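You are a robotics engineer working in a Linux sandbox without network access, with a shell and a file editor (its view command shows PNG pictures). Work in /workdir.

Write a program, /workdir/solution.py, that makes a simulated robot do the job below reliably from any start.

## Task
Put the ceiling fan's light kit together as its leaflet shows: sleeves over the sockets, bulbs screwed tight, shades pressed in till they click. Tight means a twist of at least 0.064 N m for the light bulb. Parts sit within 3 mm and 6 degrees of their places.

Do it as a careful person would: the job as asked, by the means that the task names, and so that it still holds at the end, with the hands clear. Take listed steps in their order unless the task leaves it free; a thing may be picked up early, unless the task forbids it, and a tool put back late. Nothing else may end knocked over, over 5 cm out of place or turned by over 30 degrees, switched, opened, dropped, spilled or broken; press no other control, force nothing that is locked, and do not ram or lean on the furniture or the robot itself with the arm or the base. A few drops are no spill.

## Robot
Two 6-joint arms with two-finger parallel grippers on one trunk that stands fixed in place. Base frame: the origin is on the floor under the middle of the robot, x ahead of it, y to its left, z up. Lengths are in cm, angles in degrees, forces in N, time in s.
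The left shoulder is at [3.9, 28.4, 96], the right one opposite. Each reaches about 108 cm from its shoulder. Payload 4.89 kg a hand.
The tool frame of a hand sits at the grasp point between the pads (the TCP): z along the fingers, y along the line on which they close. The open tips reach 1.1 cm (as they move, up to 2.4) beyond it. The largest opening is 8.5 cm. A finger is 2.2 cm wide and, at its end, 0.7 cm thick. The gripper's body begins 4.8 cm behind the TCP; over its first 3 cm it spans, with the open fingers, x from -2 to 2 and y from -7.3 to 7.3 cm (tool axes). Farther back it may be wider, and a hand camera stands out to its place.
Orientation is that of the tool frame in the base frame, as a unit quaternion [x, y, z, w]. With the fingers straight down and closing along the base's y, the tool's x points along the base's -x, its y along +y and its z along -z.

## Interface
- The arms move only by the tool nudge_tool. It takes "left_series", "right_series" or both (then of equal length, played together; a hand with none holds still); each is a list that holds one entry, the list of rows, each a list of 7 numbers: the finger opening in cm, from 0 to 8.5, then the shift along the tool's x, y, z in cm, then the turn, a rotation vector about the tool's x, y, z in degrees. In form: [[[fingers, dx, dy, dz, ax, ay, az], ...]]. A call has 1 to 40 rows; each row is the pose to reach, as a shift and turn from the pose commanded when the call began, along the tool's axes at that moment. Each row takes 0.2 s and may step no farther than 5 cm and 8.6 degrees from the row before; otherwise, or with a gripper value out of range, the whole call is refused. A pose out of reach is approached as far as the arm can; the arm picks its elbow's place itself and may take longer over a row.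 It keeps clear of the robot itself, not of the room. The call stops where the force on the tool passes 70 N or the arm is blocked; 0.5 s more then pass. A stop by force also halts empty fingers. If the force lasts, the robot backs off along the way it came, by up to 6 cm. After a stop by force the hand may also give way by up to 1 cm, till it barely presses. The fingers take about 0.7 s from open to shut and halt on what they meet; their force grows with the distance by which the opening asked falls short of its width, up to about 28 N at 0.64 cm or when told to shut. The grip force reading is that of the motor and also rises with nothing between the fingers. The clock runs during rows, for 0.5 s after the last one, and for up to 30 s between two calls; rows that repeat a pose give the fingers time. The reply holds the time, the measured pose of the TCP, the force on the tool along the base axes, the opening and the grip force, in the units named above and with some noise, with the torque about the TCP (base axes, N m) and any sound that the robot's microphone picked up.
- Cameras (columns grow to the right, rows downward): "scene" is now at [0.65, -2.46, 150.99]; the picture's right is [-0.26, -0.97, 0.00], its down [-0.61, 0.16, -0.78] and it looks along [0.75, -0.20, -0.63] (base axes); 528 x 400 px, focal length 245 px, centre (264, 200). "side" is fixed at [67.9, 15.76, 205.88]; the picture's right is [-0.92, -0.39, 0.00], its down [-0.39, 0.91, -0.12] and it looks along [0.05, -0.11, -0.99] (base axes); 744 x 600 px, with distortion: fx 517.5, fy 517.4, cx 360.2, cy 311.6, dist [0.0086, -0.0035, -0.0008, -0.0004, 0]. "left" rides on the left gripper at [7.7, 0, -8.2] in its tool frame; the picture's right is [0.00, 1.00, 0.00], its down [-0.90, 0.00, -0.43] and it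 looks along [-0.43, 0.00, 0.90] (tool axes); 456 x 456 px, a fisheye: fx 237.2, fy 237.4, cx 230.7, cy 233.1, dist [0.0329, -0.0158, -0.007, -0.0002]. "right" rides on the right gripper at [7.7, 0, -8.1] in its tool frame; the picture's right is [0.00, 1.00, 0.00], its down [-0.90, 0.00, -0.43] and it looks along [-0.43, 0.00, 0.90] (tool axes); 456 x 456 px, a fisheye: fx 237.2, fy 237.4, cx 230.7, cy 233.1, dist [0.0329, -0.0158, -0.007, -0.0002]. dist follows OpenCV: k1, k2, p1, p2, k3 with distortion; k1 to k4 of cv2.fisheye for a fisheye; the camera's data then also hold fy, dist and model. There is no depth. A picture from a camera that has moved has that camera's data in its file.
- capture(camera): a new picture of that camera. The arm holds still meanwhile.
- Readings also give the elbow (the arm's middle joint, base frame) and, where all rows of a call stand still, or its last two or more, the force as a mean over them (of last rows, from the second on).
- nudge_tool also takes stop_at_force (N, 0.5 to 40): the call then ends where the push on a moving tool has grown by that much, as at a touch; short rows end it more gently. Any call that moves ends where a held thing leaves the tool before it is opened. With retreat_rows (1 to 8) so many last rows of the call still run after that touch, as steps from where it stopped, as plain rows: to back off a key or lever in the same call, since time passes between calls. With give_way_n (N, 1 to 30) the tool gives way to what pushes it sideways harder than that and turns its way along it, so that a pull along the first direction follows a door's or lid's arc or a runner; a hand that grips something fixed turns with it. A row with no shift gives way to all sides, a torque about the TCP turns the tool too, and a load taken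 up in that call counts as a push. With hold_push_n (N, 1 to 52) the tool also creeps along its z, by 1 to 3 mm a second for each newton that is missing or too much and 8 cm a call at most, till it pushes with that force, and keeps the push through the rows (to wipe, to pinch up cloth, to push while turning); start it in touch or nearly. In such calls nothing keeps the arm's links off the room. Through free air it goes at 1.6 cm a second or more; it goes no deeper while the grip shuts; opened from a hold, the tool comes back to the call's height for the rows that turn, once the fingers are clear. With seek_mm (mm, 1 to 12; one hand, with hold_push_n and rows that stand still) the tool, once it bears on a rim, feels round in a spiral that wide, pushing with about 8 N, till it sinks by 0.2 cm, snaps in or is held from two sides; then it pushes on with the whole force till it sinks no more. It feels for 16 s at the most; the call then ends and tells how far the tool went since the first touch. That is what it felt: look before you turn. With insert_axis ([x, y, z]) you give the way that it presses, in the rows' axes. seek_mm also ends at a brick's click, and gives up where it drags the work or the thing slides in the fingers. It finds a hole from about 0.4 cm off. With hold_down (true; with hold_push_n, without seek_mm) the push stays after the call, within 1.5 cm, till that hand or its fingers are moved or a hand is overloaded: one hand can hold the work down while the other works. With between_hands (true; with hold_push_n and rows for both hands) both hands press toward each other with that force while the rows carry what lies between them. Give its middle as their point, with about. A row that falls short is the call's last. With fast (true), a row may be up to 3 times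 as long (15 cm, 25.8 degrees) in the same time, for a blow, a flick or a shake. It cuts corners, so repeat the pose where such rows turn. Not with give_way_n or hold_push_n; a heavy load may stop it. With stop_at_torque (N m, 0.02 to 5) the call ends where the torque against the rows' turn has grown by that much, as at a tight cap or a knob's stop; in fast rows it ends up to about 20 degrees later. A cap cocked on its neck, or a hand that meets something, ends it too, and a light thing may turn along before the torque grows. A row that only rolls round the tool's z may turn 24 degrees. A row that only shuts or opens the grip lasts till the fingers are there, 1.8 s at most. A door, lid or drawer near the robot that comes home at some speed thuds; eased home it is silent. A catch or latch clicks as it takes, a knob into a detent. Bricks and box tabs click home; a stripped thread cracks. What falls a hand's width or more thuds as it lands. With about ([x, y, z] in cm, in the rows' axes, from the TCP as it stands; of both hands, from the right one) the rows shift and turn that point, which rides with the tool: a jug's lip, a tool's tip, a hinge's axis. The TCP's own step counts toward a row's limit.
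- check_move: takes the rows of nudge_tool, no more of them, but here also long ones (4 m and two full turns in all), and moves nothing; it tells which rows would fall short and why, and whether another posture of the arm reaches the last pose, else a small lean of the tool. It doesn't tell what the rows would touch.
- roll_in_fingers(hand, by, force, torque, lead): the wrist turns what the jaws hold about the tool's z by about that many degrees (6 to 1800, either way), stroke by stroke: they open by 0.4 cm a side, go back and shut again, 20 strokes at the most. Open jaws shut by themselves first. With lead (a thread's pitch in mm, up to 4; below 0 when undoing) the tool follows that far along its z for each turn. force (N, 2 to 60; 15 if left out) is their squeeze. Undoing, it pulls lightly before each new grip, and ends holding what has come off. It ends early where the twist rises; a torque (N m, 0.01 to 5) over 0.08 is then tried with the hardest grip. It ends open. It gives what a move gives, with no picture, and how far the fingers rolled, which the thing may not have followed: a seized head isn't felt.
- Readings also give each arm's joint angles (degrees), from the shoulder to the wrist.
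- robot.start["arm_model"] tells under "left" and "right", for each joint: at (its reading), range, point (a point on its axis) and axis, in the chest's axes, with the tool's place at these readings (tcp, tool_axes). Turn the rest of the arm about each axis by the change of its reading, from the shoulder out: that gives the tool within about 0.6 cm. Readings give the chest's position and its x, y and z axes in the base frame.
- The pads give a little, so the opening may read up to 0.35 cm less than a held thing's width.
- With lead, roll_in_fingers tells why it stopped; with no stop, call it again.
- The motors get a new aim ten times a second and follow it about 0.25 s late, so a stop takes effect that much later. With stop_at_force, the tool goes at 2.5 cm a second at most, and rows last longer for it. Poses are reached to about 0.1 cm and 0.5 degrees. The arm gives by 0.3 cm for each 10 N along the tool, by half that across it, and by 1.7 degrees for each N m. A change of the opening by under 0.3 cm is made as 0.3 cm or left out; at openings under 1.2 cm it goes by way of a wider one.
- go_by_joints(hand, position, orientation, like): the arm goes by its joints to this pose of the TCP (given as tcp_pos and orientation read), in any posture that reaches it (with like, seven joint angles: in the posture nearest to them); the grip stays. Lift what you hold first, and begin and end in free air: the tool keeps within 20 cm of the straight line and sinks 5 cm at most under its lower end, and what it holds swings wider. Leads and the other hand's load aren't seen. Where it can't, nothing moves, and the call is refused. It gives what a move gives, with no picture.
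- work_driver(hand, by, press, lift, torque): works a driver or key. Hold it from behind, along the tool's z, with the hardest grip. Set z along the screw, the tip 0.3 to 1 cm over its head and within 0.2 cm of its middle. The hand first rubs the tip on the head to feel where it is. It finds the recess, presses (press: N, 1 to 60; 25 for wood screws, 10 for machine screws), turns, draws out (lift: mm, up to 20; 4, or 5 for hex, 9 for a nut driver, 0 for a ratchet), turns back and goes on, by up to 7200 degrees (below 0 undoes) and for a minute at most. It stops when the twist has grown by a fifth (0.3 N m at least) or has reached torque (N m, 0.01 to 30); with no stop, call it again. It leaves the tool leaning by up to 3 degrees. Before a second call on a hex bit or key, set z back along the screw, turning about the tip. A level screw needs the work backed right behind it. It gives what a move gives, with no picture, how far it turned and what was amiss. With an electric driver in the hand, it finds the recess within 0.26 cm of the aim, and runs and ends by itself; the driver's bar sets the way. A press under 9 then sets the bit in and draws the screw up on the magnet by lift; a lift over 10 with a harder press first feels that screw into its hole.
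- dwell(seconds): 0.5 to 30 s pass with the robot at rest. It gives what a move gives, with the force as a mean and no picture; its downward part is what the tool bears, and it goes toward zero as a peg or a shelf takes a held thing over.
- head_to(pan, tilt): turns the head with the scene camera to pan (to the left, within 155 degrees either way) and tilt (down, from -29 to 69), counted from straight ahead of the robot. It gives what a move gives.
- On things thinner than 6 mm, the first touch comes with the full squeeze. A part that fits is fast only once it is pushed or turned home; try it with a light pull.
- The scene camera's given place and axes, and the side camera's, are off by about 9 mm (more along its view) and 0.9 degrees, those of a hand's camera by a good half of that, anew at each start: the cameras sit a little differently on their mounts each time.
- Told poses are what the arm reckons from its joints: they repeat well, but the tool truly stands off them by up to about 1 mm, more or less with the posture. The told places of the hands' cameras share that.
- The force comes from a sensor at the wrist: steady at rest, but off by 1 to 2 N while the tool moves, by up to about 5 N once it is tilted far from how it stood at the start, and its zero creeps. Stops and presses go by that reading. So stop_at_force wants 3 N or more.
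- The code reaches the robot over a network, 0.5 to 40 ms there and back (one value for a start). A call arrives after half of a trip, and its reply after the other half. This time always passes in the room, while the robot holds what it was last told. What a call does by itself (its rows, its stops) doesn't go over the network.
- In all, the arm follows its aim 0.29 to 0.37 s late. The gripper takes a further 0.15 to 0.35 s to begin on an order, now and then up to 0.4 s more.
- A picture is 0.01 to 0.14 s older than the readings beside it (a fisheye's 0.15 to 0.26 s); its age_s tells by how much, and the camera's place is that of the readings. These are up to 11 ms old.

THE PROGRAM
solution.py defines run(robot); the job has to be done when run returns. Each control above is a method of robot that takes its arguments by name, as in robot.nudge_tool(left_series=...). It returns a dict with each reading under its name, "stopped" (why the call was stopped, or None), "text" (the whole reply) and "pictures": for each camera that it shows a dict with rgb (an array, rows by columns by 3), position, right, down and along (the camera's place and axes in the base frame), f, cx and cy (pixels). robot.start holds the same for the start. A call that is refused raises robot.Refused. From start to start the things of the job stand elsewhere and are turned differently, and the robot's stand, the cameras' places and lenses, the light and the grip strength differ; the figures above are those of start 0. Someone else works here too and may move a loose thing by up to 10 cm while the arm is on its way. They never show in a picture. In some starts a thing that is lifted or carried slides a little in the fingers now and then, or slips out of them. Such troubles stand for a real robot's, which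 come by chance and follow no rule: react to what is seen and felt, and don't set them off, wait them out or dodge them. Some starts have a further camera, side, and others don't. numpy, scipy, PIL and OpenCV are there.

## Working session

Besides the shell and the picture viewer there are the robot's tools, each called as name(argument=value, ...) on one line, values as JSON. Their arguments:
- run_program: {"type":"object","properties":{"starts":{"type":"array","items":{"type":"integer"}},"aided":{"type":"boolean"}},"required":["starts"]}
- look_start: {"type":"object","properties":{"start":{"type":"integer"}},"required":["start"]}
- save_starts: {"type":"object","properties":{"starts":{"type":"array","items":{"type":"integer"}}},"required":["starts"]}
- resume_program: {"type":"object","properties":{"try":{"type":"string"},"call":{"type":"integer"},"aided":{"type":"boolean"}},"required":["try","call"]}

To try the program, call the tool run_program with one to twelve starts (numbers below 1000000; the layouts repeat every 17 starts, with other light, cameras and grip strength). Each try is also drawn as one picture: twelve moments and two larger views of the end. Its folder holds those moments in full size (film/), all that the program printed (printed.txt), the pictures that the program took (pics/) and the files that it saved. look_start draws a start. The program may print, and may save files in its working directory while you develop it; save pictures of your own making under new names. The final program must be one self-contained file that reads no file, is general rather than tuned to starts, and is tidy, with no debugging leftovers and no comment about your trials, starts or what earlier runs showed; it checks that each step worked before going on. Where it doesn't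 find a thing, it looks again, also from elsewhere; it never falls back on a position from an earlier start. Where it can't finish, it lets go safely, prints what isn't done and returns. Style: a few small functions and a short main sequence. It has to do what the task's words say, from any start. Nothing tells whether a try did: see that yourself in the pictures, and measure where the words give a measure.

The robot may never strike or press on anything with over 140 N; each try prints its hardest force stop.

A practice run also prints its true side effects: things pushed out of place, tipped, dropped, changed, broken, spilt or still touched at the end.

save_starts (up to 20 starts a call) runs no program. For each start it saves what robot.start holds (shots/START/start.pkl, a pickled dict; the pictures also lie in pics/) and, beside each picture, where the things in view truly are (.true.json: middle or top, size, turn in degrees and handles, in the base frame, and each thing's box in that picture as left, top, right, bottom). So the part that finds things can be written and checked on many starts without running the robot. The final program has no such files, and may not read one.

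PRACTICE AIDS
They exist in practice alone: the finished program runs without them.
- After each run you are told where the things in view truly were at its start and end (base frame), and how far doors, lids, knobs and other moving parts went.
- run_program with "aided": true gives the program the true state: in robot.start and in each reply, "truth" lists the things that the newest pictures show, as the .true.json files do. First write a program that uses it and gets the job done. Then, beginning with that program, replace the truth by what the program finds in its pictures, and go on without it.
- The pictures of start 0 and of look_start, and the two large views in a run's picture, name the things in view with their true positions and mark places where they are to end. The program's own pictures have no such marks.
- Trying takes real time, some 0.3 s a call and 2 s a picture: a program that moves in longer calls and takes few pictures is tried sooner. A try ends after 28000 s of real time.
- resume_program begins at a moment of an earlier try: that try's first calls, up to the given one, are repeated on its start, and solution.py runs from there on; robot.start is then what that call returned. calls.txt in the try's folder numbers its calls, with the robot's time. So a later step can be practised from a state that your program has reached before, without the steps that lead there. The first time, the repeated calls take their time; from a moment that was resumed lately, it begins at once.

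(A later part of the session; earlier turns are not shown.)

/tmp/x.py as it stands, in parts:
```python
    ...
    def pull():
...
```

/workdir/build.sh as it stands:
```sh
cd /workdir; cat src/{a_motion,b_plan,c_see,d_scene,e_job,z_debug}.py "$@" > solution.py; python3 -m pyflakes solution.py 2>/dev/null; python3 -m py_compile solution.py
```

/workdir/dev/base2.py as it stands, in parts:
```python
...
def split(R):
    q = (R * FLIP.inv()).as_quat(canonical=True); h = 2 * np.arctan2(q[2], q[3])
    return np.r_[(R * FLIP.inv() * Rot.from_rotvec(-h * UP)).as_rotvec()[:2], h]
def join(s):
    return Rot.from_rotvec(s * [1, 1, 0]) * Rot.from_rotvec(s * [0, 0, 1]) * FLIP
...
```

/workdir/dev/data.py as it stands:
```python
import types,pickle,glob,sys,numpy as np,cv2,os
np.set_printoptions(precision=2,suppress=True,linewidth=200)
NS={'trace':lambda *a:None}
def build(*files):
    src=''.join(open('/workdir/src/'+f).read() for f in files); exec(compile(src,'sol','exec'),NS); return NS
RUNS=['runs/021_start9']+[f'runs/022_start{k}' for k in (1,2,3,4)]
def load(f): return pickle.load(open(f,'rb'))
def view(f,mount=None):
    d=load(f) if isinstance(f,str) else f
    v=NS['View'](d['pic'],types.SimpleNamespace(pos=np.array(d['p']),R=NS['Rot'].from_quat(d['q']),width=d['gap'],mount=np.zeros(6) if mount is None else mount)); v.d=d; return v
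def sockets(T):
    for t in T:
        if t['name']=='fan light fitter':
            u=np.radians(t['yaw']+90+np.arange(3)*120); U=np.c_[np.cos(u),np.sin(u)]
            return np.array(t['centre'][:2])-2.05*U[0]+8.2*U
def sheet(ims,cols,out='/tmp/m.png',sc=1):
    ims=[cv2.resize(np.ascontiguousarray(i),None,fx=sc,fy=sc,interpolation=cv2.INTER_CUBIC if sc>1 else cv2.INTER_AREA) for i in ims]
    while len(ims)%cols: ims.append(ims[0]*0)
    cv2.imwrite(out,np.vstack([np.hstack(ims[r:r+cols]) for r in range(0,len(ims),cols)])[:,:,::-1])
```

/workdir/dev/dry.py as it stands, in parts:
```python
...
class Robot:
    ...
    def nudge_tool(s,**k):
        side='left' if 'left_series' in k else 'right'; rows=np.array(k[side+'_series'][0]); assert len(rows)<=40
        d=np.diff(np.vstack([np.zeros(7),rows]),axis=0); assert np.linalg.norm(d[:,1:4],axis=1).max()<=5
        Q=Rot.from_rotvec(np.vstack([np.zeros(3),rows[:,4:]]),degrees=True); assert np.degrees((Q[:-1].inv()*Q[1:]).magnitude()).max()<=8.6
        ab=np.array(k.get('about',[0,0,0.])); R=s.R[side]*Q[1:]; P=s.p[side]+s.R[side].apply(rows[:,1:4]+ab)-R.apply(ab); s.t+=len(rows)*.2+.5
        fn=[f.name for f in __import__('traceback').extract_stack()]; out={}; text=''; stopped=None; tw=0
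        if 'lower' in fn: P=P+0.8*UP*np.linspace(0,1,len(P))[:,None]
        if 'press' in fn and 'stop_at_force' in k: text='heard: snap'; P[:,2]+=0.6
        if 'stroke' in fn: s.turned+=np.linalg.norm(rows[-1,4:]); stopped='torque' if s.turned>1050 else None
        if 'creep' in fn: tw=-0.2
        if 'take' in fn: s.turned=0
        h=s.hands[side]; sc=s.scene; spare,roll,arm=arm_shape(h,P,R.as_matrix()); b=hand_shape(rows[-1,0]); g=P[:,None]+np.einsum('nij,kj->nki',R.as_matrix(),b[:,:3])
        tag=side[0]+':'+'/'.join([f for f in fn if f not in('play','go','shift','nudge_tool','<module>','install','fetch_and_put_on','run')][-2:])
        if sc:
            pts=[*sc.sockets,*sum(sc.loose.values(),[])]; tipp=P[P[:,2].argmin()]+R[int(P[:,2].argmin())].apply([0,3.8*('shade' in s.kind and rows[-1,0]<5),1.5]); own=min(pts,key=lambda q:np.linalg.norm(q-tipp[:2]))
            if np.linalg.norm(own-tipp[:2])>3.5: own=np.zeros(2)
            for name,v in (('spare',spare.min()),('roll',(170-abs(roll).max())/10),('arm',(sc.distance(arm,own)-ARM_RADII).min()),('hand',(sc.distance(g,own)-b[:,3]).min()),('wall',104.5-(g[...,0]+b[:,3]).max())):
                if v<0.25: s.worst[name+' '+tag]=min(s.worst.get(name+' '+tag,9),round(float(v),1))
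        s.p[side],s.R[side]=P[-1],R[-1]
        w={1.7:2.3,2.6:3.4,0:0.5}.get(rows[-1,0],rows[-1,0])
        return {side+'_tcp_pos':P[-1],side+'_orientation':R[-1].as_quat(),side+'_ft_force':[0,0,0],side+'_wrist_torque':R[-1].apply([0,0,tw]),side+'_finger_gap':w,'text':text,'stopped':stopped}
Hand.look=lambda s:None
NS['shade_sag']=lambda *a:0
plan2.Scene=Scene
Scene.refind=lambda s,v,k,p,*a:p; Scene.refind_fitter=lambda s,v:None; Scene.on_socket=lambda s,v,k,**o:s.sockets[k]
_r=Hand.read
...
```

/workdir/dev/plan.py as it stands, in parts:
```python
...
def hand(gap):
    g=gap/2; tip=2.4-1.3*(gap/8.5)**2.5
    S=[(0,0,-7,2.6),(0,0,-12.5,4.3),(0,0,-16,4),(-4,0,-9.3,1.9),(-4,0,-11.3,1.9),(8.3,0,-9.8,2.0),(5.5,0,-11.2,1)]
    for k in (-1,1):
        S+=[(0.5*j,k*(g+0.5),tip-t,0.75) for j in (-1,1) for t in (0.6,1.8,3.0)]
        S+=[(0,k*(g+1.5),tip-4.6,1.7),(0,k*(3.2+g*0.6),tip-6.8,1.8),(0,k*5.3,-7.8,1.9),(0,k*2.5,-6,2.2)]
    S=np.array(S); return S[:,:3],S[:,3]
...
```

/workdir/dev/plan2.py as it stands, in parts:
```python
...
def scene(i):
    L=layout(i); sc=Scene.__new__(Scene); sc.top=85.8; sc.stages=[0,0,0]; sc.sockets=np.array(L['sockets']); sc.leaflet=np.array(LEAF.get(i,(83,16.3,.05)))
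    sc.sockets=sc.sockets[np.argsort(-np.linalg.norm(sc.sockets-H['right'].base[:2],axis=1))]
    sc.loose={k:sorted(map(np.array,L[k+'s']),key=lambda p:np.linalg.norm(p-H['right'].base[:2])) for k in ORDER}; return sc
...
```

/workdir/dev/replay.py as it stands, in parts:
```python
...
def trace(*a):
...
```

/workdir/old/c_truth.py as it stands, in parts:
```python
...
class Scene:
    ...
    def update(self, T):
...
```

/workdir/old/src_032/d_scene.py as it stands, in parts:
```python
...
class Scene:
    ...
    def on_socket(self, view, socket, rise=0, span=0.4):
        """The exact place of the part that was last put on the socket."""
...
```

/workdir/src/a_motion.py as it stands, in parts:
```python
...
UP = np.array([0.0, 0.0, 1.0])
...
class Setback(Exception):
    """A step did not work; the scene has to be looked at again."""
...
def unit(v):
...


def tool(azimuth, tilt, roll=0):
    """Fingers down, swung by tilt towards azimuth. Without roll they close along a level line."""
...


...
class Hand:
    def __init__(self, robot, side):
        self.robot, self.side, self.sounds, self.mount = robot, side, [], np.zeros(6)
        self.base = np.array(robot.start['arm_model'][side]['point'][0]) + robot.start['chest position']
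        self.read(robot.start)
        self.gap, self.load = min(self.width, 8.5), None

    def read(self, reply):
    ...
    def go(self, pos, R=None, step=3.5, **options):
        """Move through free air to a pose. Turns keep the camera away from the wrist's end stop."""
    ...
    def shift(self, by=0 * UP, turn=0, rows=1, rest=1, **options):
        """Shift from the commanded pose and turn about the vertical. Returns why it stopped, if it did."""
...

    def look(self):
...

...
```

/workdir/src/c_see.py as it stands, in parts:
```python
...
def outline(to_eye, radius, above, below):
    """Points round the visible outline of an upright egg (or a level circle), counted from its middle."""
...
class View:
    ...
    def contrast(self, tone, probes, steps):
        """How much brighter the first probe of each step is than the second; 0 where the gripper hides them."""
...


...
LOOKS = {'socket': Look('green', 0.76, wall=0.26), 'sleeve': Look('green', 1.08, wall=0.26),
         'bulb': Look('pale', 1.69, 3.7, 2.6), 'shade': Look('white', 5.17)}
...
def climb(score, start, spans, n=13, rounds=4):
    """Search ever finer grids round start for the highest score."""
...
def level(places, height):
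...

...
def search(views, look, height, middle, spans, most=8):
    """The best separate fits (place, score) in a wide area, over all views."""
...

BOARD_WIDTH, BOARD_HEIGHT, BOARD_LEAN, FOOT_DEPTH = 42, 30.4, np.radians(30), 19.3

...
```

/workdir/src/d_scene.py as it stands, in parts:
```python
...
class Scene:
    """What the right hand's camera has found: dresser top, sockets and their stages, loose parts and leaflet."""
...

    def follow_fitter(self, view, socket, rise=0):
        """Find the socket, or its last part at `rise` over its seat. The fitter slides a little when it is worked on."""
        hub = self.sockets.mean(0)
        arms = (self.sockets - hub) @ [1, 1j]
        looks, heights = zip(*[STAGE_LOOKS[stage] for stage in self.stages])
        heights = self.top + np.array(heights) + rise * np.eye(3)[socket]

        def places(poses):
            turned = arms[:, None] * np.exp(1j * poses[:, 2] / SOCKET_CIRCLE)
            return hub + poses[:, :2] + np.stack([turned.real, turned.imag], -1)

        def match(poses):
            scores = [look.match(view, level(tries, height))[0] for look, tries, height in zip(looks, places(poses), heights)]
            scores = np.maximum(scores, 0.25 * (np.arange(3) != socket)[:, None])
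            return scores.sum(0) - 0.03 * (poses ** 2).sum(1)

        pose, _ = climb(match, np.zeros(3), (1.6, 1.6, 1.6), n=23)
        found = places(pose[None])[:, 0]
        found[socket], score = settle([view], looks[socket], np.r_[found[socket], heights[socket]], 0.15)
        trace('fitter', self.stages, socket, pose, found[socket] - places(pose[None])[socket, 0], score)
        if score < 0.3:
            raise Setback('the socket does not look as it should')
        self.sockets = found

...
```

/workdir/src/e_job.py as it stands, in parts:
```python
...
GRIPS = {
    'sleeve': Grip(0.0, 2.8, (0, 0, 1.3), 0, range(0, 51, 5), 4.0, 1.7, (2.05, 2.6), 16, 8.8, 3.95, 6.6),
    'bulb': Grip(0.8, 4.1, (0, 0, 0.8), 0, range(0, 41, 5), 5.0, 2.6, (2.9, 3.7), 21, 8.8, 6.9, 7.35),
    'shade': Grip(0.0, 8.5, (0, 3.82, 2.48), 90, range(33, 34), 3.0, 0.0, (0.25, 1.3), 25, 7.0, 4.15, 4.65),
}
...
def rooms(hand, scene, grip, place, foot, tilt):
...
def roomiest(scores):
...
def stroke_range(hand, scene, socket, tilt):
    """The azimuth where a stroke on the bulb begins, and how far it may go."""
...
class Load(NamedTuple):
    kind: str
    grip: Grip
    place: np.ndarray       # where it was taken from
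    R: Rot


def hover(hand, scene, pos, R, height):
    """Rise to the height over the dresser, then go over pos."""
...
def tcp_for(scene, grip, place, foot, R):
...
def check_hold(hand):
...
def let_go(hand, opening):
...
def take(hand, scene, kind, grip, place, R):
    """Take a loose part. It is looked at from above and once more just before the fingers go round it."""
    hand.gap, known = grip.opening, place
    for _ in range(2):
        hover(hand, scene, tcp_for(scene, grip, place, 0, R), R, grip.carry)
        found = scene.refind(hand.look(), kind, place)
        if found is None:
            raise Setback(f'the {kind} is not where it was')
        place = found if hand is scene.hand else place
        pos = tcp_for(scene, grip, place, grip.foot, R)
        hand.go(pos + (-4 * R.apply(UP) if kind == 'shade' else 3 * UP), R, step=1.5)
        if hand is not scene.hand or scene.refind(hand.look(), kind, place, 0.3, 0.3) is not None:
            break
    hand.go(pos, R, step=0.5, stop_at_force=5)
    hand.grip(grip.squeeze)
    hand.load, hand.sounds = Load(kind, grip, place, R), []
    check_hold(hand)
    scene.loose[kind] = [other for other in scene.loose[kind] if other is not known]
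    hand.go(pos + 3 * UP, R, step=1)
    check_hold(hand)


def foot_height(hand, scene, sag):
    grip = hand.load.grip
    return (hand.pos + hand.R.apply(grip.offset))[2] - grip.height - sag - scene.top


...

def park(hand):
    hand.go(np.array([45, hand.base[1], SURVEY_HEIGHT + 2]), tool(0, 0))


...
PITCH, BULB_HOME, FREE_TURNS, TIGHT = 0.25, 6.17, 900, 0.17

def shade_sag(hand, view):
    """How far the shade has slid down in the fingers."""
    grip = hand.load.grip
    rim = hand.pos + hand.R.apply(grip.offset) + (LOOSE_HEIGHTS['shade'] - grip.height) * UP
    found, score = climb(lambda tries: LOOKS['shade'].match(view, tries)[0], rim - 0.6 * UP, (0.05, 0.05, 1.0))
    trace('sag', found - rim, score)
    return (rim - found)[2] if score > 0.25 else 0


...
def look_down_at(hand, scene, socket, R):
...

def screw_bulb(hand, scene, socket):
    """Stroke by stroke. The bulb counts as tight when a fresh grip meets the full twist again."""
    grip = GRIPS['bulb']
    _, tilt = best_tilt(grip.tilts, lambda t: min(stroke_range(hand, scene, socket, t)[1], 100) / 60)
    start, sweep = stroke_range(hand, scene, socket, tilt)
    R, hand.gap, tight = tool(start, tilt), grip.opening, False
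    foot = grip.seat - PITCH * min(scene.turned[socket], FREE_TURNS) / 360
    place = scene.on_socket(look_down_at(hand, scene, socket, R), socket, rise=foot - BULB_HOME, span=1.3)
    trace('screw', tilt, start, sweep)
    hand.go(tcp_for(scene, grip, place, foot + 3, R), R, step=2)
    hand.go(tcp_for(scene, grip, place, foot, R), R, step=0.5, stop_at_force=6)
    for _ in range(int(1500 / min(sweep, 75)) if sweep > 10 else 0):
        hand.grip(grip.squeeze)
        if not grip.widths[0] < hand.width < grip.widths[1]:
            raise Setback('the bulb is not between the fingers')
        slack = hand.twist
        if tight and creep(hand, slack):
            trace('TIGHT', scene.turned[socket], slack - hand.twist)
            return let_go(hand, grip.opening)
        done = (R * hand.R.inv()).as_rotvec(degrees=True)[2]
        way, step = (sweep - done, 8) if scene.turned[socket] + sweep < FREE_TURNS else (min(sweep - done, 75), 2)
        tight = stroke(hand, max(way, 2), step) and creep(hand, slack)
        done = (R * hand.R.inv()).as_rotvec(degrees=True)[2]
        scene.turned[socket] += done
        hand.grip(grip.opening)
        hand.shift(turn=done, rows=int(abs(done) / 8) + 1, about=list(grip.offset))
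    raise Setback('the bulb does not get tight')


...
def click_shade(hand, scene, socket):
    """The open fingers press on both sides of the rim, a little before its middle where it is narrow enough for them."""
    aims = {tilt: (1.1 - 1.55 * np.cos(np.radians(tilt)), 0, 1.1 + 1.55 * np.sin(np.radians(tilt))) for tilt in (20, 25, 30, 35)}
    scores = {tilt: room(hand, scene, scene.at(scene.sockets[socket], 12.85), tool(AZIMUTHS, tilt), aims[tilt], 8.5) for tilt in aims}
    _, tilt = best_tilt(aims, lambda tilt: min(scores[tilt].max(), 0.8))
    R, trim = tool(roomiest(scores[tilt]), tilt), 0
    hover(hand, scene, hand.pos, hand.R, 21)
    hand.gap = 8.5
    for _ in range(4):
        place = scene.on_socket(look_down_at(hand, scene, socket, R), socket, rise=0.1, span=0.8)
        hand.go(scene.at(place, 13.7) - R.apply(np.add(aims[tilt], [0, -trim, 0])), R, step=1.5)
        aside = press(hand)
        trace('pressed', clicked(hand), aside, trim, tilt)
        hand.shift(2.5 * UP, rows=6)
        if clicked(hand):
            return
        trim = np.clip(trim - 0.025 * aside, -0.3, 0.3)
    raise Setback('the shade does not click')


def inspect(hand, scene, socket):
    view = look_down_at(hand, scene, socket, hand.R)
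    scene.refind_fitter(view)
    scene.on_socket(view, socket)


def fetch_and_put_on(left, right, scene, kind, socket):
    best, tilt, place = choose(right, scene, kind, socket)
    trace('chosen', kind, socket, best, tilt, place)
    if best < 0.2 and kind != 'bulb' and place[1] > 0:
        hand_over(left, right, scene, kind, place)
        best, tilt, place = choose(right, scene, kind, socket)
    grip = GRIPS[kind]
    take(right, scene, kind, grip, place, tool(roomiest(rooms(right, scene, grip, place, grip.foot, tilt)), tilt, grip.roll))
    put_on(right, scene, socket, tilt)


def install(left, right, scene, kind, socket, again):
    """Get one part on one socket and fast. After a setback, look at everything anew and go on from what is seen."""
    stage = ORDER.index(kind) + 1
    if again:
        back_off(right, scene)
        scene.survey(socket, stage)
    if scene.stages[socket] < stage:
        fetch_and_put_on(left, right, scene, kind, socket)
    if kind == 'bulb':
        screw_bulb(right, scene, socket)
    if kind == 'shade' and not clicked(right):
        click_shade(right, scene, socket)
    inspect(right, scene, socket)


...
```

```bash
cd /workdir && python3 - <<'E'
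import glob,re,collections
runs=collections.Counter(); fin=collections.Counter(); ex=[]
for f in sorted(glob.glob('runs/032_*/log.txt')):
    L=[l for l in open(f) if not l.startswith(' ')]; n=0; tw=[]
    for i,l in enumerate(L):
        if 'creep/shift' in l: n+=1; tw.append(re.search(r'tw (\S+)',l)[1])
        elif n:
            (fin if 'TIGHT' in l else runs)[n]+=1
            if n<30 and len(ex)<14 and n>2: ex.append(('TIGHT' if 'TIGHT' in l else 'first',' '.join(tw)))
            n=0; tw=[]
print('first',sorted(runs.items())); print('final',sorted(fin.items())); [print(e) for e in ex]
E
grep -h "^>> lowered" runs/032_*/log.txt | awk '{printf "%s/%s ", $3,$4}' | fold -w 200
```

```text
first [(3, 3), (4, 1), (7, 1), (11, 1), (20, 2), (21, 2), (22, 2), (23, 4), (24, 1), (25, 6), (26, 5), (27, 1), (28, 3), (29, 1), (30, 26)]
final [(1, 34), (14, 1)]
('first', '-0.08 -0.07 -0.09 -0.08 -0.09 -0.10 -0.10 -0.09 -0.09 -0.10 -0.10 -0.11 -0.12 -0.12 -0.12 -0.11 -0.11 -0.12 -0.12 -0.11 -0.12 -0.12 -0.12 -0.12 -0.12 -0.47')
('first', '-0.08 -0.10 -0.10 -0.08 -0.08 -0.09 -0.10 -0.09 -0.09 -0.09 -0.11')
('TIGHT', '-0.12 -0.13 -0.13 -0.12 -0.12 -0.12 -0.11 -0.12 -0.12 -0.12 -0.13 -0.13 -0.12 -0.35')
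('first', '-0.10 -0.10 -0.10 -0.10 -0.10 -0.10 -0.10 -0.10 -0.10 -0.10 -0.10 -0.12 -0.12 -0.12 -0.12 -0.04 -0.13 -0.13 -0.14 -0.11 -0.12 -0.12 -0.14 -0.12 -0.13 -0.14 -0.13 -0.39')
('first', '-0.10 -0.09 -0.02 -0.10 -0.09 -0.09 -0.10 -0.10 -0.09 -0.10 -0.11 -0.12 -0.12 -0.11 -0.12 -0.13 -0.12 -0.12 -0.03 -0.13 -0.11 -0.13 -0.13 -0.12 -0.15 -0.19')
('first', '0.01 -0.09 -0.09 -0.10 -0.09 -0.10 -0.11 -0.10 -0.11 -0.12 -0.11 -0.10 -0.13 -0.14 -0.13 -0.12 -0.13 -0.12 -0.13 -0.13 -0.13 -0.13 -0.12 -0.12 -0.19')
('first', '0.03 -0.08 -0.06 -0.07 -0.07 -0.08 -0.08 -0.08 -0.06 -0.09 -0.10 -0.10 -0.11 -0.10 -0.11 -0.11 -0.10 -0.11 -0.10 -0.10 -0.10 -0.11 -0.22')
('first', '-0.10 -0.11 -0.09 -0.10 -0.10 -0.10 -0.10 -0.11 -0.10 -0.10 -0.12 -0.11 -0.11 -0.12 -0.12 -0.11 -0.11 -0.11 -0.12 -0.11 -0.11 -0.11 -0.11 -0.20')
('first', '-0.09 -0.08 -0.08 -0.09 -0.08 -0.10 -0.09 -0.09 -0.11 -0.10 -0.11 -0.11 -0.11 -0.12 -0.12 -0.13 -0.11 -0.12 -0.12 -0.11 -0.11 -0.12 -0.11 -0.11 -0.22')
('first', '-0.08 -0.08 -0.09 -0.10 -0.10 -0.09 -0.12 -0.12 -0.12 -0.12 -0.13 -0.11 -0.12 -0.13 -0.12 -0.12 -0.13 -0.13 -0.12 -0.15 -0.14 -0.13 -0.14 -0.13 -0.13 -0.24')
('first', '-0.10 -0.11 -0.10 -0.04 -0.11 -0.11 -0.12 -0.11 -0.12 -0.13 -0.13 -0.12 -0.13 -0.14 -0.13 -0.15 -0.14 -0.14 -0.15 -0.14 -0.14 -0.15 -0.26')
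('first', '-0.11 -0.10 -0.11 -0.11 -0.12 -0.11 -0.12 -0.12 -0.12 -0.12 -0.08 -0.12 -0.12 -0.13 -0.14 -0.13 -0.13 -0.13 -0.12 -0.13 -0.18')
('first', '-0.07 -0.07 -0.09 -0.09 -0.08 -0.08 -0.11 -0.09 -0.11 -0.10 -0.09 -0.09 -0.10 -0.08 -0.11 -0.10 -0.09 -0.09 -0.09 -0.08 -0.08 -0.08 -0.42')
('first', '-0.07 -0.07 -0.07 -0.07 -0.07 -0.06 -0.06 -0.07 -0.07 -0.09 -0.10 -0.10 -0.09 -0.10 -0.08 -0.09 -0.10 -0.10 -0.11 -0.11 -0.10 -0.29')
4.06/3.95 4.00/3.95 7.62/3.95 4.01/3.95 7.07/6.90 7.08/6.90 7.06/6.90 4.09/4.15 4.10/4.15 4.14/4.15 7.65/3.95 4.08/3.95 4.04/3.95 4.03/3.95 7.00/6.90 7.01/6.90 6.92/6.90 4.30/4.15 4.16/4.15 4.17/4.15 
4.06/3.95 4.05/3.95 3.95/3.95 7.01/6.90 6.99/6.90 6.99/6.90 4.22/4.15 4.31/4.15 4.13/4.15 4.02/3.95 3.98/3.95 4.08/3.95 7.04/6.90 7.03/6.90 7.03/6.90 4.11/4.15 4.07/4.15 4.18/4.15 3.99/3.95 3.97/3.95 
4.01/3.95 7.06/6.90 7.04/6.90 7.08/6.90 4.22/4.15 4.25/4.15 4.14/4.15 3.97/3.95 4.02/3.95 4.02/3.95 7.00/6.90 7.05/6.90 7.04/6.90 4.22/4.15 4.23/4.15 0.01/0.00 0.11/0.00 0.04/0.00 0.06/0.00 0.04/0.00 
0.08/0.00 7.59/3.95 3.98/3.95 7.67/3.95 4.05/3.95 3.98/3.95 6.99/6.90 7.00/6.90 7.02/6.90 4.24/4.15 4.17/4.15 4.27/4.15 3.95/3.95 4.05/3.95 4.02/3.95 6.95/6.90 7.05/6.90 7.10/6.90 4.07/4.15 4.22/4.15 
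0.14/0.00 4.10/4.15 4.09/3.95 3.97/3.95 6.04/3.95 7.02/6.90 7.08/6.90 6.13/6.90 6.15/6.90 6.09/6.90 0.80/0.80 7.10/6.90 4.19/4.15 4.13/4.15 4.21/4.15 4.78/3.95 3.99/3.95 7.65/3.95 7.64/3.95 7.65/3.95 
0.04/0.00 4.02/3.95 7.03/6.90 7.39/6.90 6.97/6.90 7.00/6.90 4.07/3.95 3.73/3.95 7.55/3.95 3.95/3.95 7.04/6.90 7.04/6.90 7.05/6.90 4.12/4.15 4.09/4.15 4.24/4.15 4.04/3.95 4.04/3.95 4.02/3.95 7.01/6.90 
7.06/6.90 7.02/6.90 4.07/4.15 4.08/4.15 4.26/4.15 
```

```bash
cd /workdir && cat > dev/sl.py <<'E'
import sys,re; sys.path.insert(0,'dev')
from data import *
globals().update(build('a_motion.py'))
for run in sorted(glob.glob(sys.argv[1])):
    L=open(run+'/log.txt').read().splitlines()
    for i,l in enumerate(L):
        if l.startswith('>> lowered') and ' 3.95 ' in l:
            j=max(k for k in range(i) if 'picture' in L[k]); d=load(run+'/'+L[j].split()[-1]+'.pkl'); S=sockets(d['truth'])
            seg=L[j:i]; low=[k for k,x in enumerate(seg) if 'lower/shift' in x]
            P=lambda x:np.array([float(v) for v in re.findall(r'\[([^\]]*)\]',x)[0].split()])
            sl=lambda k:np.array([float(v) for v in re.findall(r'sleeve \[([^\]]*)\]',seg[k+1])[-1].split(',')]) if k+1<len(seg) and 'sleeve [' in seg[k+1] else None
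            zyz=[int(v) for v in re.findall(r'zyz \[([^\]]*)\]',seg[low[0]])[0].split()]
            cands=[np.array([float(v) for v in m.split(',')]) for m in re.findall(r'sleeve \[([^\]]*)\]',seg[low[0]+1])] if 'sleeve [' in ''.join(seg[low[0]+1:low[0]+2]) else []
            if not cands: continue
            c=max(cands,key=lambda c:c[2]); s=S[np.linalg.norm(S-c[:2],axis=1).argmin()]; R=Rot.from_quat(d['q']); fx=unit(R.apply([-1,0,0])[:2]); B=np.array([fx,[-fx[1],fx[0]]])
            if len(low)>1 or len(sys.argv)>2: print(run[-2:],L[j][:3],'tilt',180-zyz[1],'off(fore,side)',B@(c[:2]-s),'seek',B@(P(seg[low[-1]])-P(seg[low[0]]))[:2],l[11:16],re.search(r'F \[[^\]]*\]',seg[low[-1]])[0],l[21:130])
E
python3 dev/sl.py 'runs/032_*' all
```

```text
35 38  tilt 5 off(fore,side) [0.01 0.08] seek [ 0.01 -0.09] 4.06  F [0.7 0.3 0.9] stopped in row 2 (right hand): it sank and bears again, or is held from two sides; the commanded pose is now 
35 57  tilt 15 off(fore,side) [0.06 0.06] seek [0. 0.] 4.00  F [1.2 0.6 0.9] stopped in row 28 (right hand): the force on the tool changed by as much as was asked; the commanded pose now
35 80  tilt 40 off(fore,side) [0.08 0.08] seek [-0.02  0.25] 7.62  F [-1.4  0.7  4.2] None
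35 87  tilt 40 off(fore,side) [-0.02  0.06] seek [ 0.11 -0.13] 4.01  F [ 0.8 -1.1  1.2] stopped in row 2 (right hand): it sank and bears again, or is held from two sides; the commanded pose is now 
36 38  tilt 10 off(fore,side) [0.01 0.14] seek [0.1  0.03] 7.65  F [0.7 1.1 2.5] None
36 45  tilt 10 off(fore,side) [-0.02  0.04] seek [ 0.01 -0.14] 4.08  F [ 0.2 -1.   0.8] stopped in row 2 (right hand): it sank and bears again, or is held from two sides; the commanded pose is now 
36 64  tilt 10 off(fore,side) [0.06 0.18] seek [ 0.03 -0.08] 4.04  F [ 0.2 -0.6  0.9] stopped in row 2 (right hand): it sank and bears again, or is held from two sides; the commanded pose is now 
36 106 tilt 45 off(fore,side) [-0.17  0.3 ] seek [ 0.2  -0.32] 4.03  F [ 0.8 -1.3  0.3] stopped in row 2 (right hand): it sank and bears again, or is held from two sides; the commanded pose is now 
37 38  tilt 10 off(fore,side) [-0.06  0.05] seek [ 0.03 -0.02] 4.06  F [-0.3 -0.2  2.8] stopped in row 2 (right hand): it sank and bears again, or is held from two sides; the commanded pose is now 
37 57  tilt 15 off(fore,side) [0.05 0.15] seek [-0.04 -0.2 ] 4.05  F [-0.1  0.   1.7] stopped in row 2 (right hand): it sank and bears again, or is held from two sides; the commanded pose is now 
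37 99  tilt 20 off(fore,side) [0.05 0.07] seek [ 0.03 -0.13] 3.95  F [-0.5  0.9  2.6] stopped in row 2 (right hand): it sank and bears again, or is held from two sides; the commanded pose is now 
39 38  tilt 5 off(fore,side) [ 0.15 -0.01] seek [-0.14 -0.03] 4.02  F [-0.5 -0.5  0.1] stopped in row 2 (right hand): it sank and bears again, or is held from two sides; the commanded pose is now 
39 57  tilt 15 off(fore,side) [0.11 0.05] seek [ 0.04 -0.07] 3.98  F [ 0.1  0.3 -0.5] stopped in row 2 (right hand): it sank and bears again, or is held from two sides; the commanded pose is now 
39 99  tilt 5 off(fore,side) [0.04 0.05] seek [-0.03 -0.04] 4.08  F [ 0.1 -0.3  0.2] stopped in row 2 (right hand): it sank and bears again, or is held from two sides; the commanded pose is now 
40 38  tilt 0 off(fore,side) [ 0.12 -0.13] seek [-0.04  0.07] 3.99  F [-0.4 -0.4  1.4] stopped in row 2 (right hand): it sank and bears again, or is held from two sides; the commanded pose is now 
40 57  tilt 5 off(fore,side) [ 0.07 -0.23] seek [-0.07  0.17] 3.97  F [ 0.2 -0.1  1.4] stopped in row 2 (right hand): it sank and bears again, or is held from two sides; the commanded pose is now 
40 76  tilt 10 off(fore,side) [ 0.17 -0.05] seek [ 0.04 -0.11] 4.01  F [-0.3 -0.5  0.6] stopped in row 2 (right hand): it sank and bears again, or is held from two sides; the commanded pose is now 
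41 38  tilt 15 off(fore,side) [ 0.16 -0.11] seek [-0.12  0.12] 3.97  F [ 0.2 -0.2  1.6] stopped in row 2 (right hand): it sank and bears again, or is held from two sides; the commanded pose is now 
41 57  tilt 10 off(fore,side) [ 0.21 -0.18] seek [-0.03  0.05] 4.02  F [-0.3  0.2  1.5] stopped in row 2 (right hand): it sank and bears again, or is held from two sides; the commanded pose is now 
41 76  tilt 20 off(fore,side) [ 0.13 -0.2 ] seek [-0.06  0.2 ] 4.02  F [-0.3  0.2  0.8] stopped in row 2 (right hand): it sank and bears again, or is held from two sides; the commanded pose is now 
42 38  tilt 0 off(fore,side) [0.08 0.13] seek [0.08 0.08] 7.59  F [-1.3 -0.5  3.2] None
42 45  tilt 0 off(fore,side) [0.18 0.11] seek [-0.12 -0.13] 3.98  F [ 0.8 -1.1  1.3] stopped in row 2 (right hand): it sank and bears again, or is held from two sides; the commanded pose is now 
42 69  tilt 10 off(fore,side) [0.04 0.19] seek [ 0.02 -0.16] 7.67  F [0.5 1.3 3. ] None
42 76  tilt 10 off(fore,side) [0.11 0.07] seek [ 0.03 -0.07] 4.05  F [ 0.7 -0.7  1.7] stopped in row 2 (right hand): it sank and bears again, or is held from two sides; the commanded pose is now 
42 95  tilt 25 off(fore,side) [0.08 0.19] seek [-0.09 -0.23] 3.98  F [ 0.8 -0.8  2.2] stopped in row 2 (right hand): it sank and bears again, or is held from two sides; the commanded pose is now 
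43 38  tilt 15 off(fore,side) [0.05 0.1 ] seek [0. 0.] 3.95  F [-0.3 -1.1  1. ] stopped in row 28 (right hand): the force on the tool changed by as much as was asked; the commanded pose now
43 56  tilt 5 off(fore,side) [ 0.13 -0.12] seek [0. 0.] 4.05  F [ 0.6 -0.2  0.7] stopped in row 27 (right hand): the force on the tool changed by as much as was asked; the commanded pose now
43 74  tilt 35 off(fore,side) [-0.01 -0.04] seek [0. 0.] 4.02  F [-1.1 -1.2  1.1] stopped in row 27 (right hand): the force on the tool changed by as much as was asked; the commanded pose now
44 38  tilt 5 off(fore,side) [-0.13 -0.17] seek [0.14 0.02] 4.09  F [-0.3 -0.6  1.3] stopped in row 2 (right hand): it sank and bears again, or is held from two sides; the commanded pose is now 
44 57  tilt 15 off(fore,side) [ 0.17 -0.16] seek [-0.06  0.19] 3.97  F [-1.  -0.9  1.3] stopped in row 2 (right hand): it sank and bears again, or is held from two sides; the commanded pose is now 
44 76  tilt 35 off(fore,side) [ 0.13 -0.13] seek [0.01 0.11] 6.04  F [-1.7 -1.   2. ] stopped in row 2 (right hand): it sank and bears again, or is held from two sides; the commanded pose is now 
45 38  tilt 20 off(fore,side) [-0.01  0.22] seek [ 0.08 -0.1 ] 4.78  F [2.6 0.7 1. ] stopped in row 2 (right hand): it sank and bears again, or is held from two sides; the commanded pose is now 
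45 57  tilt 15 off(fore,side) [0.18 0.1 ] seek [-0.07 -0.15] 3.99  F [ 0.8 -0.3  0.7] stopped in row 2 (right hand): it sank and bears again, or is held from two sides; the commanded pose is now 
45 99  tilt 30 off(fore,side) [0.02 0.26] seek [ 0.01 -0.09] 7.65  F [2.  0.7 4.7] None
45 106 tilt 30 off(fore,side) [-0.    0.16] seek [ 0.55 -0.23] 7.64  F [3.  3.3 4.1] None
45 113 tilt 30 off(fore,side) [-0.    0.16] seek [0.28 0.57] 7.65  F [0.5 0.6 4.4] None
45 150 tilt 30 off(fore,side) [0.02 0.26] seek [ 0.  -0.1] 4.02  F [3.  1.5 1.5] stopped in row 2 (right hand): it sank and bears again, or is held from two sides; the commanded pose is now 
46 38  tilt 0 off(fore,side) [0.02 0.12] seek [ 0.03 -0.11] 4.07  F [ 1.6 -0.4  1.6] stopped in row 2 (right hand): it sank and bears again, or is held from two sides; the commanded pose is now 
46 57  tilt 5 off(fore,side) [0.12 0.1 ] seek [ 0.  -0.1] 3.73  F [ 0.6 -0.1  0.4] stopped in row 2 (right hand): it sank and bears again, or is held from two sides; the commanded pose is now 
46 76  tilt 35 off(fore,side) [-1.41  0.3 ] seek [ 0.06 -0.05] 7.55  F [1.6 2.5 5.4] None
46 83  tilt 35 off(fore,side) [0.01 0.05] seek [0. 0.] 3.95  F [-0.3  1.6  1.2] stopped in row 26 (right hand): the force on the tool changed by as much as was asked; the commanded pose now
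47 38  tilt 15 off(fore,side) [ 0.03 -0.01] seek [0. 0.] 4.04  F [-0.4 -0.1  2. ] stopped in row 27 (right hand): the force on the tool changed by as much as was asked; the commanded pose now
47 56  tilt 10 off(fore,side) [-0.    0.07] seek [-0.09 -0.1 ] 4.04  F [-0.9 -0.2  1.7] stopped in row 2 (right hand): it sank and bears again, or is held from two sides; the commanded pose is now 
47 75  tilt 30 off(fore,side) [ 0.15 -0.11] seek [-0.13  0.01] 4.02  F [-1.  -0.6  2.4] stopped in row 2 (right hand): it sank and bears again, or is held from two sides; the commanded pose is now 
```

```bash
cd /workdir && grep -E "^(9[5-9]|10[0-3]) " runs/032_start40/log.txt | cut -c1-150; sed -n 96,102p runs/032_start40/calls.txt | cut -c1-120; cat > /tmp/pull.py <<'E'

def run(robot):
    h = Hand(robot, 'right'); h.gap = 2.6
    h.shift(rest=2)
    for k in range(8):
        h.shift(0.06 * UP, rest=2)
        print(k, h.pos, h.force, [(t['centre'], t['tilt']) for t in h.reply['truth'] if 'fitter' in t['name']])
    h.shift(-0.48 * UP, rows=4, rest=2); print('back', h.pos, h.force)
    print(h.shift(0.8 * UP, rows=12, stop_at_force=3), h.pos, h.force)
    h.shift(rest=2); print(h.pos, h.force)
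E
bash build.sh /tmp/pull.py
```

```text
95 picture 095_fetch_and_put_on_put_on
96 t201 r fetch_and_put_on/put_on/go [88.32 -20.19 104.70] zyz [ 74 175   0] F [0.1 0.2 0.3] tw 0.01 w 3.45 
97 t204 r fetch_and_put_on/put_on/go [90.17 -19.68 99.58] zyz [ 69 175  -5] F [-0.1  0.   0.7] tw 0.01 w 3.45 
98 t207 r put_on/lower/shift [90.11 -19.69 98.47] zyz [ 70 175  -4] F [ 0.1 -0.2  0.8] tw -0.00 w 3.45  the force on the tool changed by as much as wa
99 t210 r put_on/lower/shift [90.06 -19.48 97.84] zyz [ 74 175   0] F [0.  0.3 1.6] tw 0.00 w 3.45  it sank and bears again, or is held from two sides
100 t214 r put_on/stroke/shift [90.05 -19.42 97.77] zyz [-45 174   1] F [ 2.6 -3.2  0.2] tw -0.01 w 3.45 
101 t216 r let_go/grip/shift [90.05 -19.38 97.77] zyz [-49 175  -2] F [0.4 0.  0.2] tw -0.00 w 5.04 
102 t218 r put_on/let_go/go [89.78 -19.12 101.71] zyz [-47 175  -1] F [-0.1  0.1  0.2] tw 0.00 w 5.04 
103 t219 r look_down_at/hover/go [87.47 -19.76 106.89] zyz [-47 175  -1] F [ 0.   0.1 -0.1] tw 0.02 w 5.04 
96 201.2 s nudge_tool
97 204.4 s nudge_tool
98 206.6 s nudge_tool
99 210.5 s nudge_tool
100 214.5 s nudge_tool
101 215.9 s nudge_tool
102 217.5 s nudge_tool
```

resume_program(try="032_start40", call=100, aided=true)

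```text
start 40: the program ran to its end; ended at 230 s after 12 calls; force stops 0; side effects: fan bulb0 is still touched; picture: runs/033_start40/film.png
truly, at the start (base frame, cm): fan light fitter middle [83.8, -19.4, 89.6], turned -91.0 degrees; socket sleeve middle [80.8, 8.6, 87.5], turned -18.0 degrees; socket sleeve middle [78.2, 16.4, 87.5], turned 17.0 degrees; socket sleeve middle [76.0, 5.5, 87.5], turned 11.0 degrees; light bulb middle [73.6, -1.8, 90.5], turned 0.0 degrees; bell shade middle [74.3, -37.1, 90.2], turned -6.0 degrees; light bulb middle [80.1, -1.7, 90.5], turned 0.0 degrees; bell shade middle [97.3, -38.9, 90.2], turned 6.0 degrees; light bulb middle [86.6, -1.7, 90.5], turned 0.0 degrees; bell shade middle [89.6, -55.0, 90.2], turned 20.0 degrees; light kit leaflet middle [91.5, 37.7, 99.1], turned -88.0 degrees
truly, at the end (base frame, cm): fan light fitter middle [83.9, -19.4, 89.6], turned -89.0 degrees; socket sleeve middle [77.7, -12.3, 91.6], turned -35.0 degrees; socket sleeve middle [77.9, -26.5, 91.6], turned -7.0 degrees; socket sleeve middle [90.0, -19.3, 91.6], turned -28.0 degrees; light bulb middle [90.1, -19.3, 96.7], turned -45.0 degrees; bell shade middle [74.3, -37.1, 90.2], turned -6.0 degrees; light bulb middle [80.1, -1.7, 90.5], turned 0.0 degrees; bell shade middle [97.3, -38.9, 90.2], turned 6.0 degrees; light bulb middle [86.6, -1.7, 90.5], turned 0.0 degrees; bell shade middle [89.6, -55.0, 90.2], turned 20.0 degrees; bulb holder middle [80.1, -1.7, 86.9], turned -90.0 degrees; hall chest first centre drawer middle [79.9, -3.0, 72.1], slid to 0.0 (shut 0.0, open 30.0); hall chest first right drawer middle [79.9, -45.0, 72.1], slid to 0.0 (shut 0.0, open 30.0)
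truly, parts that move: hall chest first right drawer slides from 0 (shut) to 300 (open) mm: 0 at the start, 0 to 0 on the way, 0 at the end; hall chest first centre drawer slides from 0 (shut) to 300 (open) mm: 0 at the start, 0 to 0 on the way, 0 at the end; hall chest first left drawer slides from 0 (shut) to 300 (open) mm: 0 at the start, 0 to 0 on the way, 0 at the end; hall chest second centre drawer slides from 0 (shut) to 300 (open) mm: 0 at the start, 0 to 0 on the way, 0 at the end; hall chest second left drawer slides from 0 (shut) to 300 (open) mm: 0 at the start, 0 to 0 on the way, 0 at the end; hall chest second right drawer slides from 0 (shut) to 300 (open) mm: 0 at the start, 0 to 0 on the way, 0 at the end
0 [ 90.04 -19.4   97.78] [ 2.4 -3.1  0.2] [([83.7, -19.3, 89.6], 0)]
1 [ 90.05 -19.4   97.78] [-0.3 -0.5 -2.1] [([83.7, -19.3, 89.6], 0)]
2 [ 90.05 -19.4   97.78] [-0.9  0.  -5.4] [([83.7, -19.3, 89.6], 0)]
3 [ 90.05 -19.4   97.78] [-1.3  0.2 -5.7] [([83.7, -19.3, 89.6], 0)]
4 [ 90.05 -19.4   97.81] [-2.4  0.1 -8.1] [([83.7, -19.3, 89.6], 0)]
5 [ 90.1  -19.41  97.85] [-1.1  0.2 -7.2] [([83.8, -19.3, 89.7], 0)]
6 [ 90.12 -19.39  97.92] [-1.6  0.1 -8.4] [([83.9, -19.3, 89.7], 1)]
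7 [ 90.11 -19.39  97.98] [-0.6 -0.4 -8.1] [([83.9, -19.3, 89.7], 1)]
back [ 90.2  -19.49  97.84] [ 4.9  0.6 -2.7]
stopped in row 5 (right hand): the force on the tool changed by as much as was asked; the commanded pose now lies on the row's line, as far along as the tool got [ 90.17 -19.48  97.83] [ 4.  -0.3 -2. ]
[ 90.16 -19.47  97.8 ] [ 4.1  0.2 -1.7]
```

```bash
cd /workdir && python3 - <<'E'
def sub(p,a,b):
    s=open(p).read(); assert s.count(a)==1,(p,a,s.count(a)); open(p,'w').write(s.replace(a,b))
def between(p,a,b,new):
    s=open(p).read(); i=s.index(a); j=s.index(b,i); open(p,'w').write(s[:i]+new+s[j:])
d='src/d_scene.py'; e='src/e_job.py'; c='src/c_see.py'
sub(d,"def follow_fitter(self, view, socket, rise=0):","def follow_fitter(self, view, socket, rise=0, least=0.35):")
sub(d,"        if score < 0.3:\n            raise Setback('the socket does not look as it should')","        if score < least:\n            raise Setback('the socket does not look as it should')")
sub(c,"BOARD_WIDTH, BOARD_HEIGHT,",'''BULB_GLASS = np.array([(-3.05, 0.6), (-1.4, 1.36), (-0.7, 1.63), (0, 1.71), (0.8, 1.62), (1.6, 1.41), (2.4, 1.14),
                       (3.0, 0.84), (3.48, 0.56), (3.73, 0.32)])
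BULB_BASE = (-3.9, 0.46)


def bulb_slide(view, middle, R):
    """Shift and lean of a held bulb, from the edges of glass and base (height, radius) against whatever is behind."""
    normals = unit(outline(view.eye - middle, 1.7, 1.7, 1.7))
    knots = (np.c_[normals[:, 2], np.hypot(*normals[:, :2].T)] @ BULB_GLASS.T).argmax(1)
    profile = np.vstack([BULB_GLASS[knots], np.tile(BULB_BASE, (sum(knots == 0), 1))])
    normals = np.vstack([normals, normals[knots == 0]])
    rim = profile[:, :1] * UP + profile[:, 1:] * unit(normals * (1 - UP))

    def match(poses):
        places = middle + rim + R.apply(level(poses[:, :2], 0))[:, None] + np.cross(level(poses[:, 2:], 0)[:, None], rim)
        probes = [places + offset * normals for offset in (-0.18, -0.06, 0.06, 0.18)]
        edges = np.abs([view.contrast(tone, probes, [(0, 3), (1, 2)])[0] for tone in ('green', 'pale')])
        return edges.max(0).mean((0, 2)) - (poses[:, 2:] ** 2).sum(1)

    lean = np.r_[climb(match, np.zeros(4), (0.6, 0.25, 0.22, 0.22), n=11, rounds=3)[0][2:], 0]
    return 0 * UP, lean * (np.degrees(np.linalg.norm(lean)) > 2.5)


def shade_slide(view, rim, R):
    """Shift and lean of a held shade, which can slide along the pads and pivot between them. Small ones count as a sag."""
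    def placed(poses):
        leans = R.apply(level(poses[:, 2:], 0))
        return R.apply(np.insert(poses[:, :2], 1, 0, axis=1)) + np.cross(leans, R.apply([0, 3.9, 1.2])), leans

    def match(poses):
        shifts, leans = placed(poses)
        return LOOKS['shade'].match(view, rim + shifts, leans)[0] - poses ** 2 @ [0.06, 0.04, 2, 2]

    pose, score = climb(match, np.array([0, 0.3, 0, 0]), (0.8, 0.9, 0.17, 0.2), rounds=3)
    (shift,), (lean,) = placed(pose[None] * (score > 0.2))
    foot = shift + np.cross(lean, -8.6 * UP)
    trace('shade slide', pose, score, foot)
    return (shift, lean * (1 - UP)) if np.hypot(*foot[:2]) > 0.5 else (shift * UP, 0 * UP)


BOARD_WIDTH, BOARD_HEIGHT,''')
sub(e,'''    place: np.ndarray       # where it was taken from
    R: Rot
''','''    place: np.ndarray       # where it was taken from ...
    R: Rot                  # ... and with what orientation
    fix: Rot                # the turn in the tool frame that makes up for a lean in the fingers
''')
sub(e,"Load(kind, grip, place, R), []","Load(kind, grip, place, R, Rot.identity()), []")
between(e,"def foot_height(","def park(",'''def foot_height(hand, scene):
    grip = hand.load.grip
    return (hand.pos + hand.R.apply(grip.offset))[2] - grip.height - scene.top


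def lower(hand, scene, seat, seek):
    """Lower the load till it bears, and feel for the hole if that is above its seat. Returns the foot's height."""
    way = foot_height(hand, scene) - seat + 0.8
    hand.shift(-way * UP, rows=min(int(way / 0.2) + 1, 39), stop_at_force=3)
    if seek and foot_height(hand, scene) > seat + 0.25:
        hand.shift(hold_push_n=4, seek_mm=seek, insert_axis=hand.R.inv().apply(-UP).tolist())
    check_hold(hand)
    trace('lowered', foot_height(hand, scene), seat, hand.reply['stopped'])
    return foot_height(hand, scene)


def set_down(hand, scene, place):
    """Stand the load on the dresser (a bulb: in its holder)."""
    kind, grip, R = hand.load.kind, hand.load.grip, hand.load.R * hand.load.fix
    pos = tcp_for(scene, grip, place, grip.foot + 2.5, R)
    hover(hand, scene, pos, R, grip.carry)
    hand.go(pos, R, step=1.5)
    lower(hand, scene, grip.foot, seek=6 * (kind == 'bulb'))
    let_go(hand, grip.opening)
    scene.loose[kind].append(place)


''')
between(e,"def shade_sag(","def screw_bulb(",'''def allow_for_slide(hand, view):
    """See how a bulb or shade sits in the fingers now. A sleeve is short enough to be felt in."""
    kind, grip = hand.load.kind, GRIPS[hand.load.kind]
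    if kind != 'sleeve':
        held = hand.pos + hand.R.apply(grip.offset)
        shift, lean = bulb_slide(view, held, hand.R) if kind == 'bulb' else shade_slide(view, held + 0.12 * UP, hand.R)
        trace('slide', shift, np.degrees(lean))
        hand.load = hand.load._replace(grip=grip._replace(offset=grip.offset + hand.R.inv().apply(shift)),
                                       fix=Rot.from_rotvec(hand.R.inv().apply(-lean)))


def enter(hand, scene, socket, R, seek):
    """Look at socket and load from above, then lower the load. Returns whether it went in."""
    grip = GRIPS[hand.load.kind]
    hover(hand, scene, tcp_for(scene, grip, scene.sockets[socket], 0, R), R, grip.carry)
    check_hold(hand)
    view = hand.look()
    scene.follow_fitter(view, socket, least=0.22)
    allow_for_slide(hand, view)
    R = R * hand.load.fix
    pos = tcp_for(scene, hand.load.grip, scene.sockets[socket], grip.entry, R)
    hand.go(pos + 0.7 * (hand.pos - pos), R)
    hand.go(pos, R, step=0.5, stop_at_force=6)
    hand.unloaded = hand.force
    return grip.seat - 0.5 < lower(hand, scene, grip.seat, seek) < grip.engaged


def stroke(hand, sweep, step, torque):
    """Turn the bulb in. Returns whether that met the torque."""
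    return hand.shift(-PITCH * sweep / 360 * UP, -sweep, int(sweep / step) + 1, about=list(GRIPS['bulb'].offset), stop_at_torque=torque)


def thread_takes(hand, sweep):
    """Give the bulb its first turn and try it with a light pull."""
    stroke(hand, sweep, 8, TIGHT)
    for _ in range(5):
        hand.shift(0.08 * UP, rest=2)
        if (hand.unloaded - hand.force)[2] > 3:
            return True
    return False


def put_on(hand, scene, socket, tilt):
    """Bring the load over the socket, lower it in and let go."""
    kind, grip = hand.load.kind, hand.load.grip
    start, sweep = stroke_range(hand, scene, socket, tilt)
    azimuth = start if kind == 'bulb' else roomiest(rooms(hand, scene, grip, scene.sockets[socket], grip.seat, tilt))
    for seek in (4, 3, 5, 3, 8):
        if enter(hand, scene, socket, tool(azimuth, tilt, grip.roll), seek) and (kind != 'bulb' or thread_takes(hand, sweep)):
            let_go(hand, grip.opening)
            scene.stages[socket] += 1
            scene.turned[socket] = sweep
            return
    raise Setback(f'the {kind} does not go in')


def look_at_socket(hand, scene, socket, R, rise=0):
    """Check from above that the last part is on the socket. Returns its place."""
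    hover(hand, scene, tcp_for(scene, GRIPS['bulb'], scene.sockets[socket], 0, R), R, GRIPS['bulb'].carry)
    scene.follow_fitter(hand.look(), socket, rise)
    return scene.sockets[socket]


def creep(hand, slack):
    """Turn on in small steps while the bulb resists. Returns whether the twist says tight."""
    twists = []
    while len(twists) < 4 or len(twists) < 45 and max(twists[-4:]) > 0.045:
        hand.shift(turn=-0.6, about=list(GRIPS['bulb'].offset))
        twists.append(slack - hand.twist)
        if twists[-1] > TIGHT:
            return True
    return False


''')
sub(e,"place = scene.on_socket(look_down_at(hand, scene, socket, R), socket, rise=foot - BULB_HOME, span=1.3)","place = look_at_socket(hand, scene, socket, R, rise=foot - BULB_HOME)")
sub(e,"    for _ in range(int(1500 / min(sweep, 75)) if sweep > 10 else 0):\n","    for _ in range(int(1200 / sweep) + 15 if sweep > 10 else 0):\n")
sub(e,'''        way, step = (sweep - done, 8) if scene.turned[socket] + sweep < FREE_TURNS else (min(sweep - done, 75), 2)
        tight = stroke(hand, max(way, 2), step) and creep(hand, slack)
''','''        way, free = max(sweep - done, 2), scene.turned[socket] + sweep < FREE_TURNS
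        met = stroke(hand, way, 8, TIGHT) if free else stroke(hand, min(way, 75), 2, 0.08)
        tight = met and creep(hand, slack)
''')
sub(e,"place = scene.on_socket(look_down_at(hand, scene, socket, R), socket, rise=0.1, span=0.8)","place = look_at_socket(hand, scene, socket, R, rise=0.1)")
between(e,"def inspect(","def fetch_and_put_on(","")
sub(e,"    inspect(right, scene, socket)\n","    look_at_socket(right, scene, socket, right.R)\n")
sub('src/a_motion.py',"self.gap, self.load = min(self.width, 8.5), None","self.gap, self.load, self.unloaded = min(self.width, 8.5), None, self.force")
sub('dev/dry.py',"NS['shade_sag']=lambda *a:0","NS['allow_for_slide']=lambda *a:0")
sub('dev/dry.py',"Scene.refind_fitter=lambda s,v:None; Scene.on_socket=lambda s,v,k,**o:s.sockets[k]","Scene.follow_fitter=lambda *a,**o:None")
sub('dev/dry.py',"side+'_ft_force':[0,0,0]","side+'_ft_force':[0,0,-5*('thread_takes' in fn)]")
E
bash build.sh && python3 dev/dry.py 1 7 14 2>&1 | tail -8 | cut -c1-400
```

```text
1 678s cpu 4 1.3@5 1.3@15 0.6@35 1.3@5 [5:72,110] 1.3@5 [0:75,120] 1.3@15 [0:75,120] 1.3@33 p20 1.3@33 p20 1.3@33 p20 {'hand r:take': 0.2, 'hand r:take/grip': 0.2}
7 678s cpu 3 1.3@15 1.3@10 0.7@20 1.3@15 [20:72,108] 1.3@10 [0:75,120] 1.3@25 [0:75,120] 1.3@33 p20 1.3@33 p20 1.3@33 p20 {}
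14 674s cpu 4 1.3@5 1.3@10 0.8@40 1.3@5 [5:79,120] 1.3@5 [0:75,120] 1.3@20 [0:75,120] 1.3@33 p20 1.3@33 p20 1.3@33 p20 {}
```

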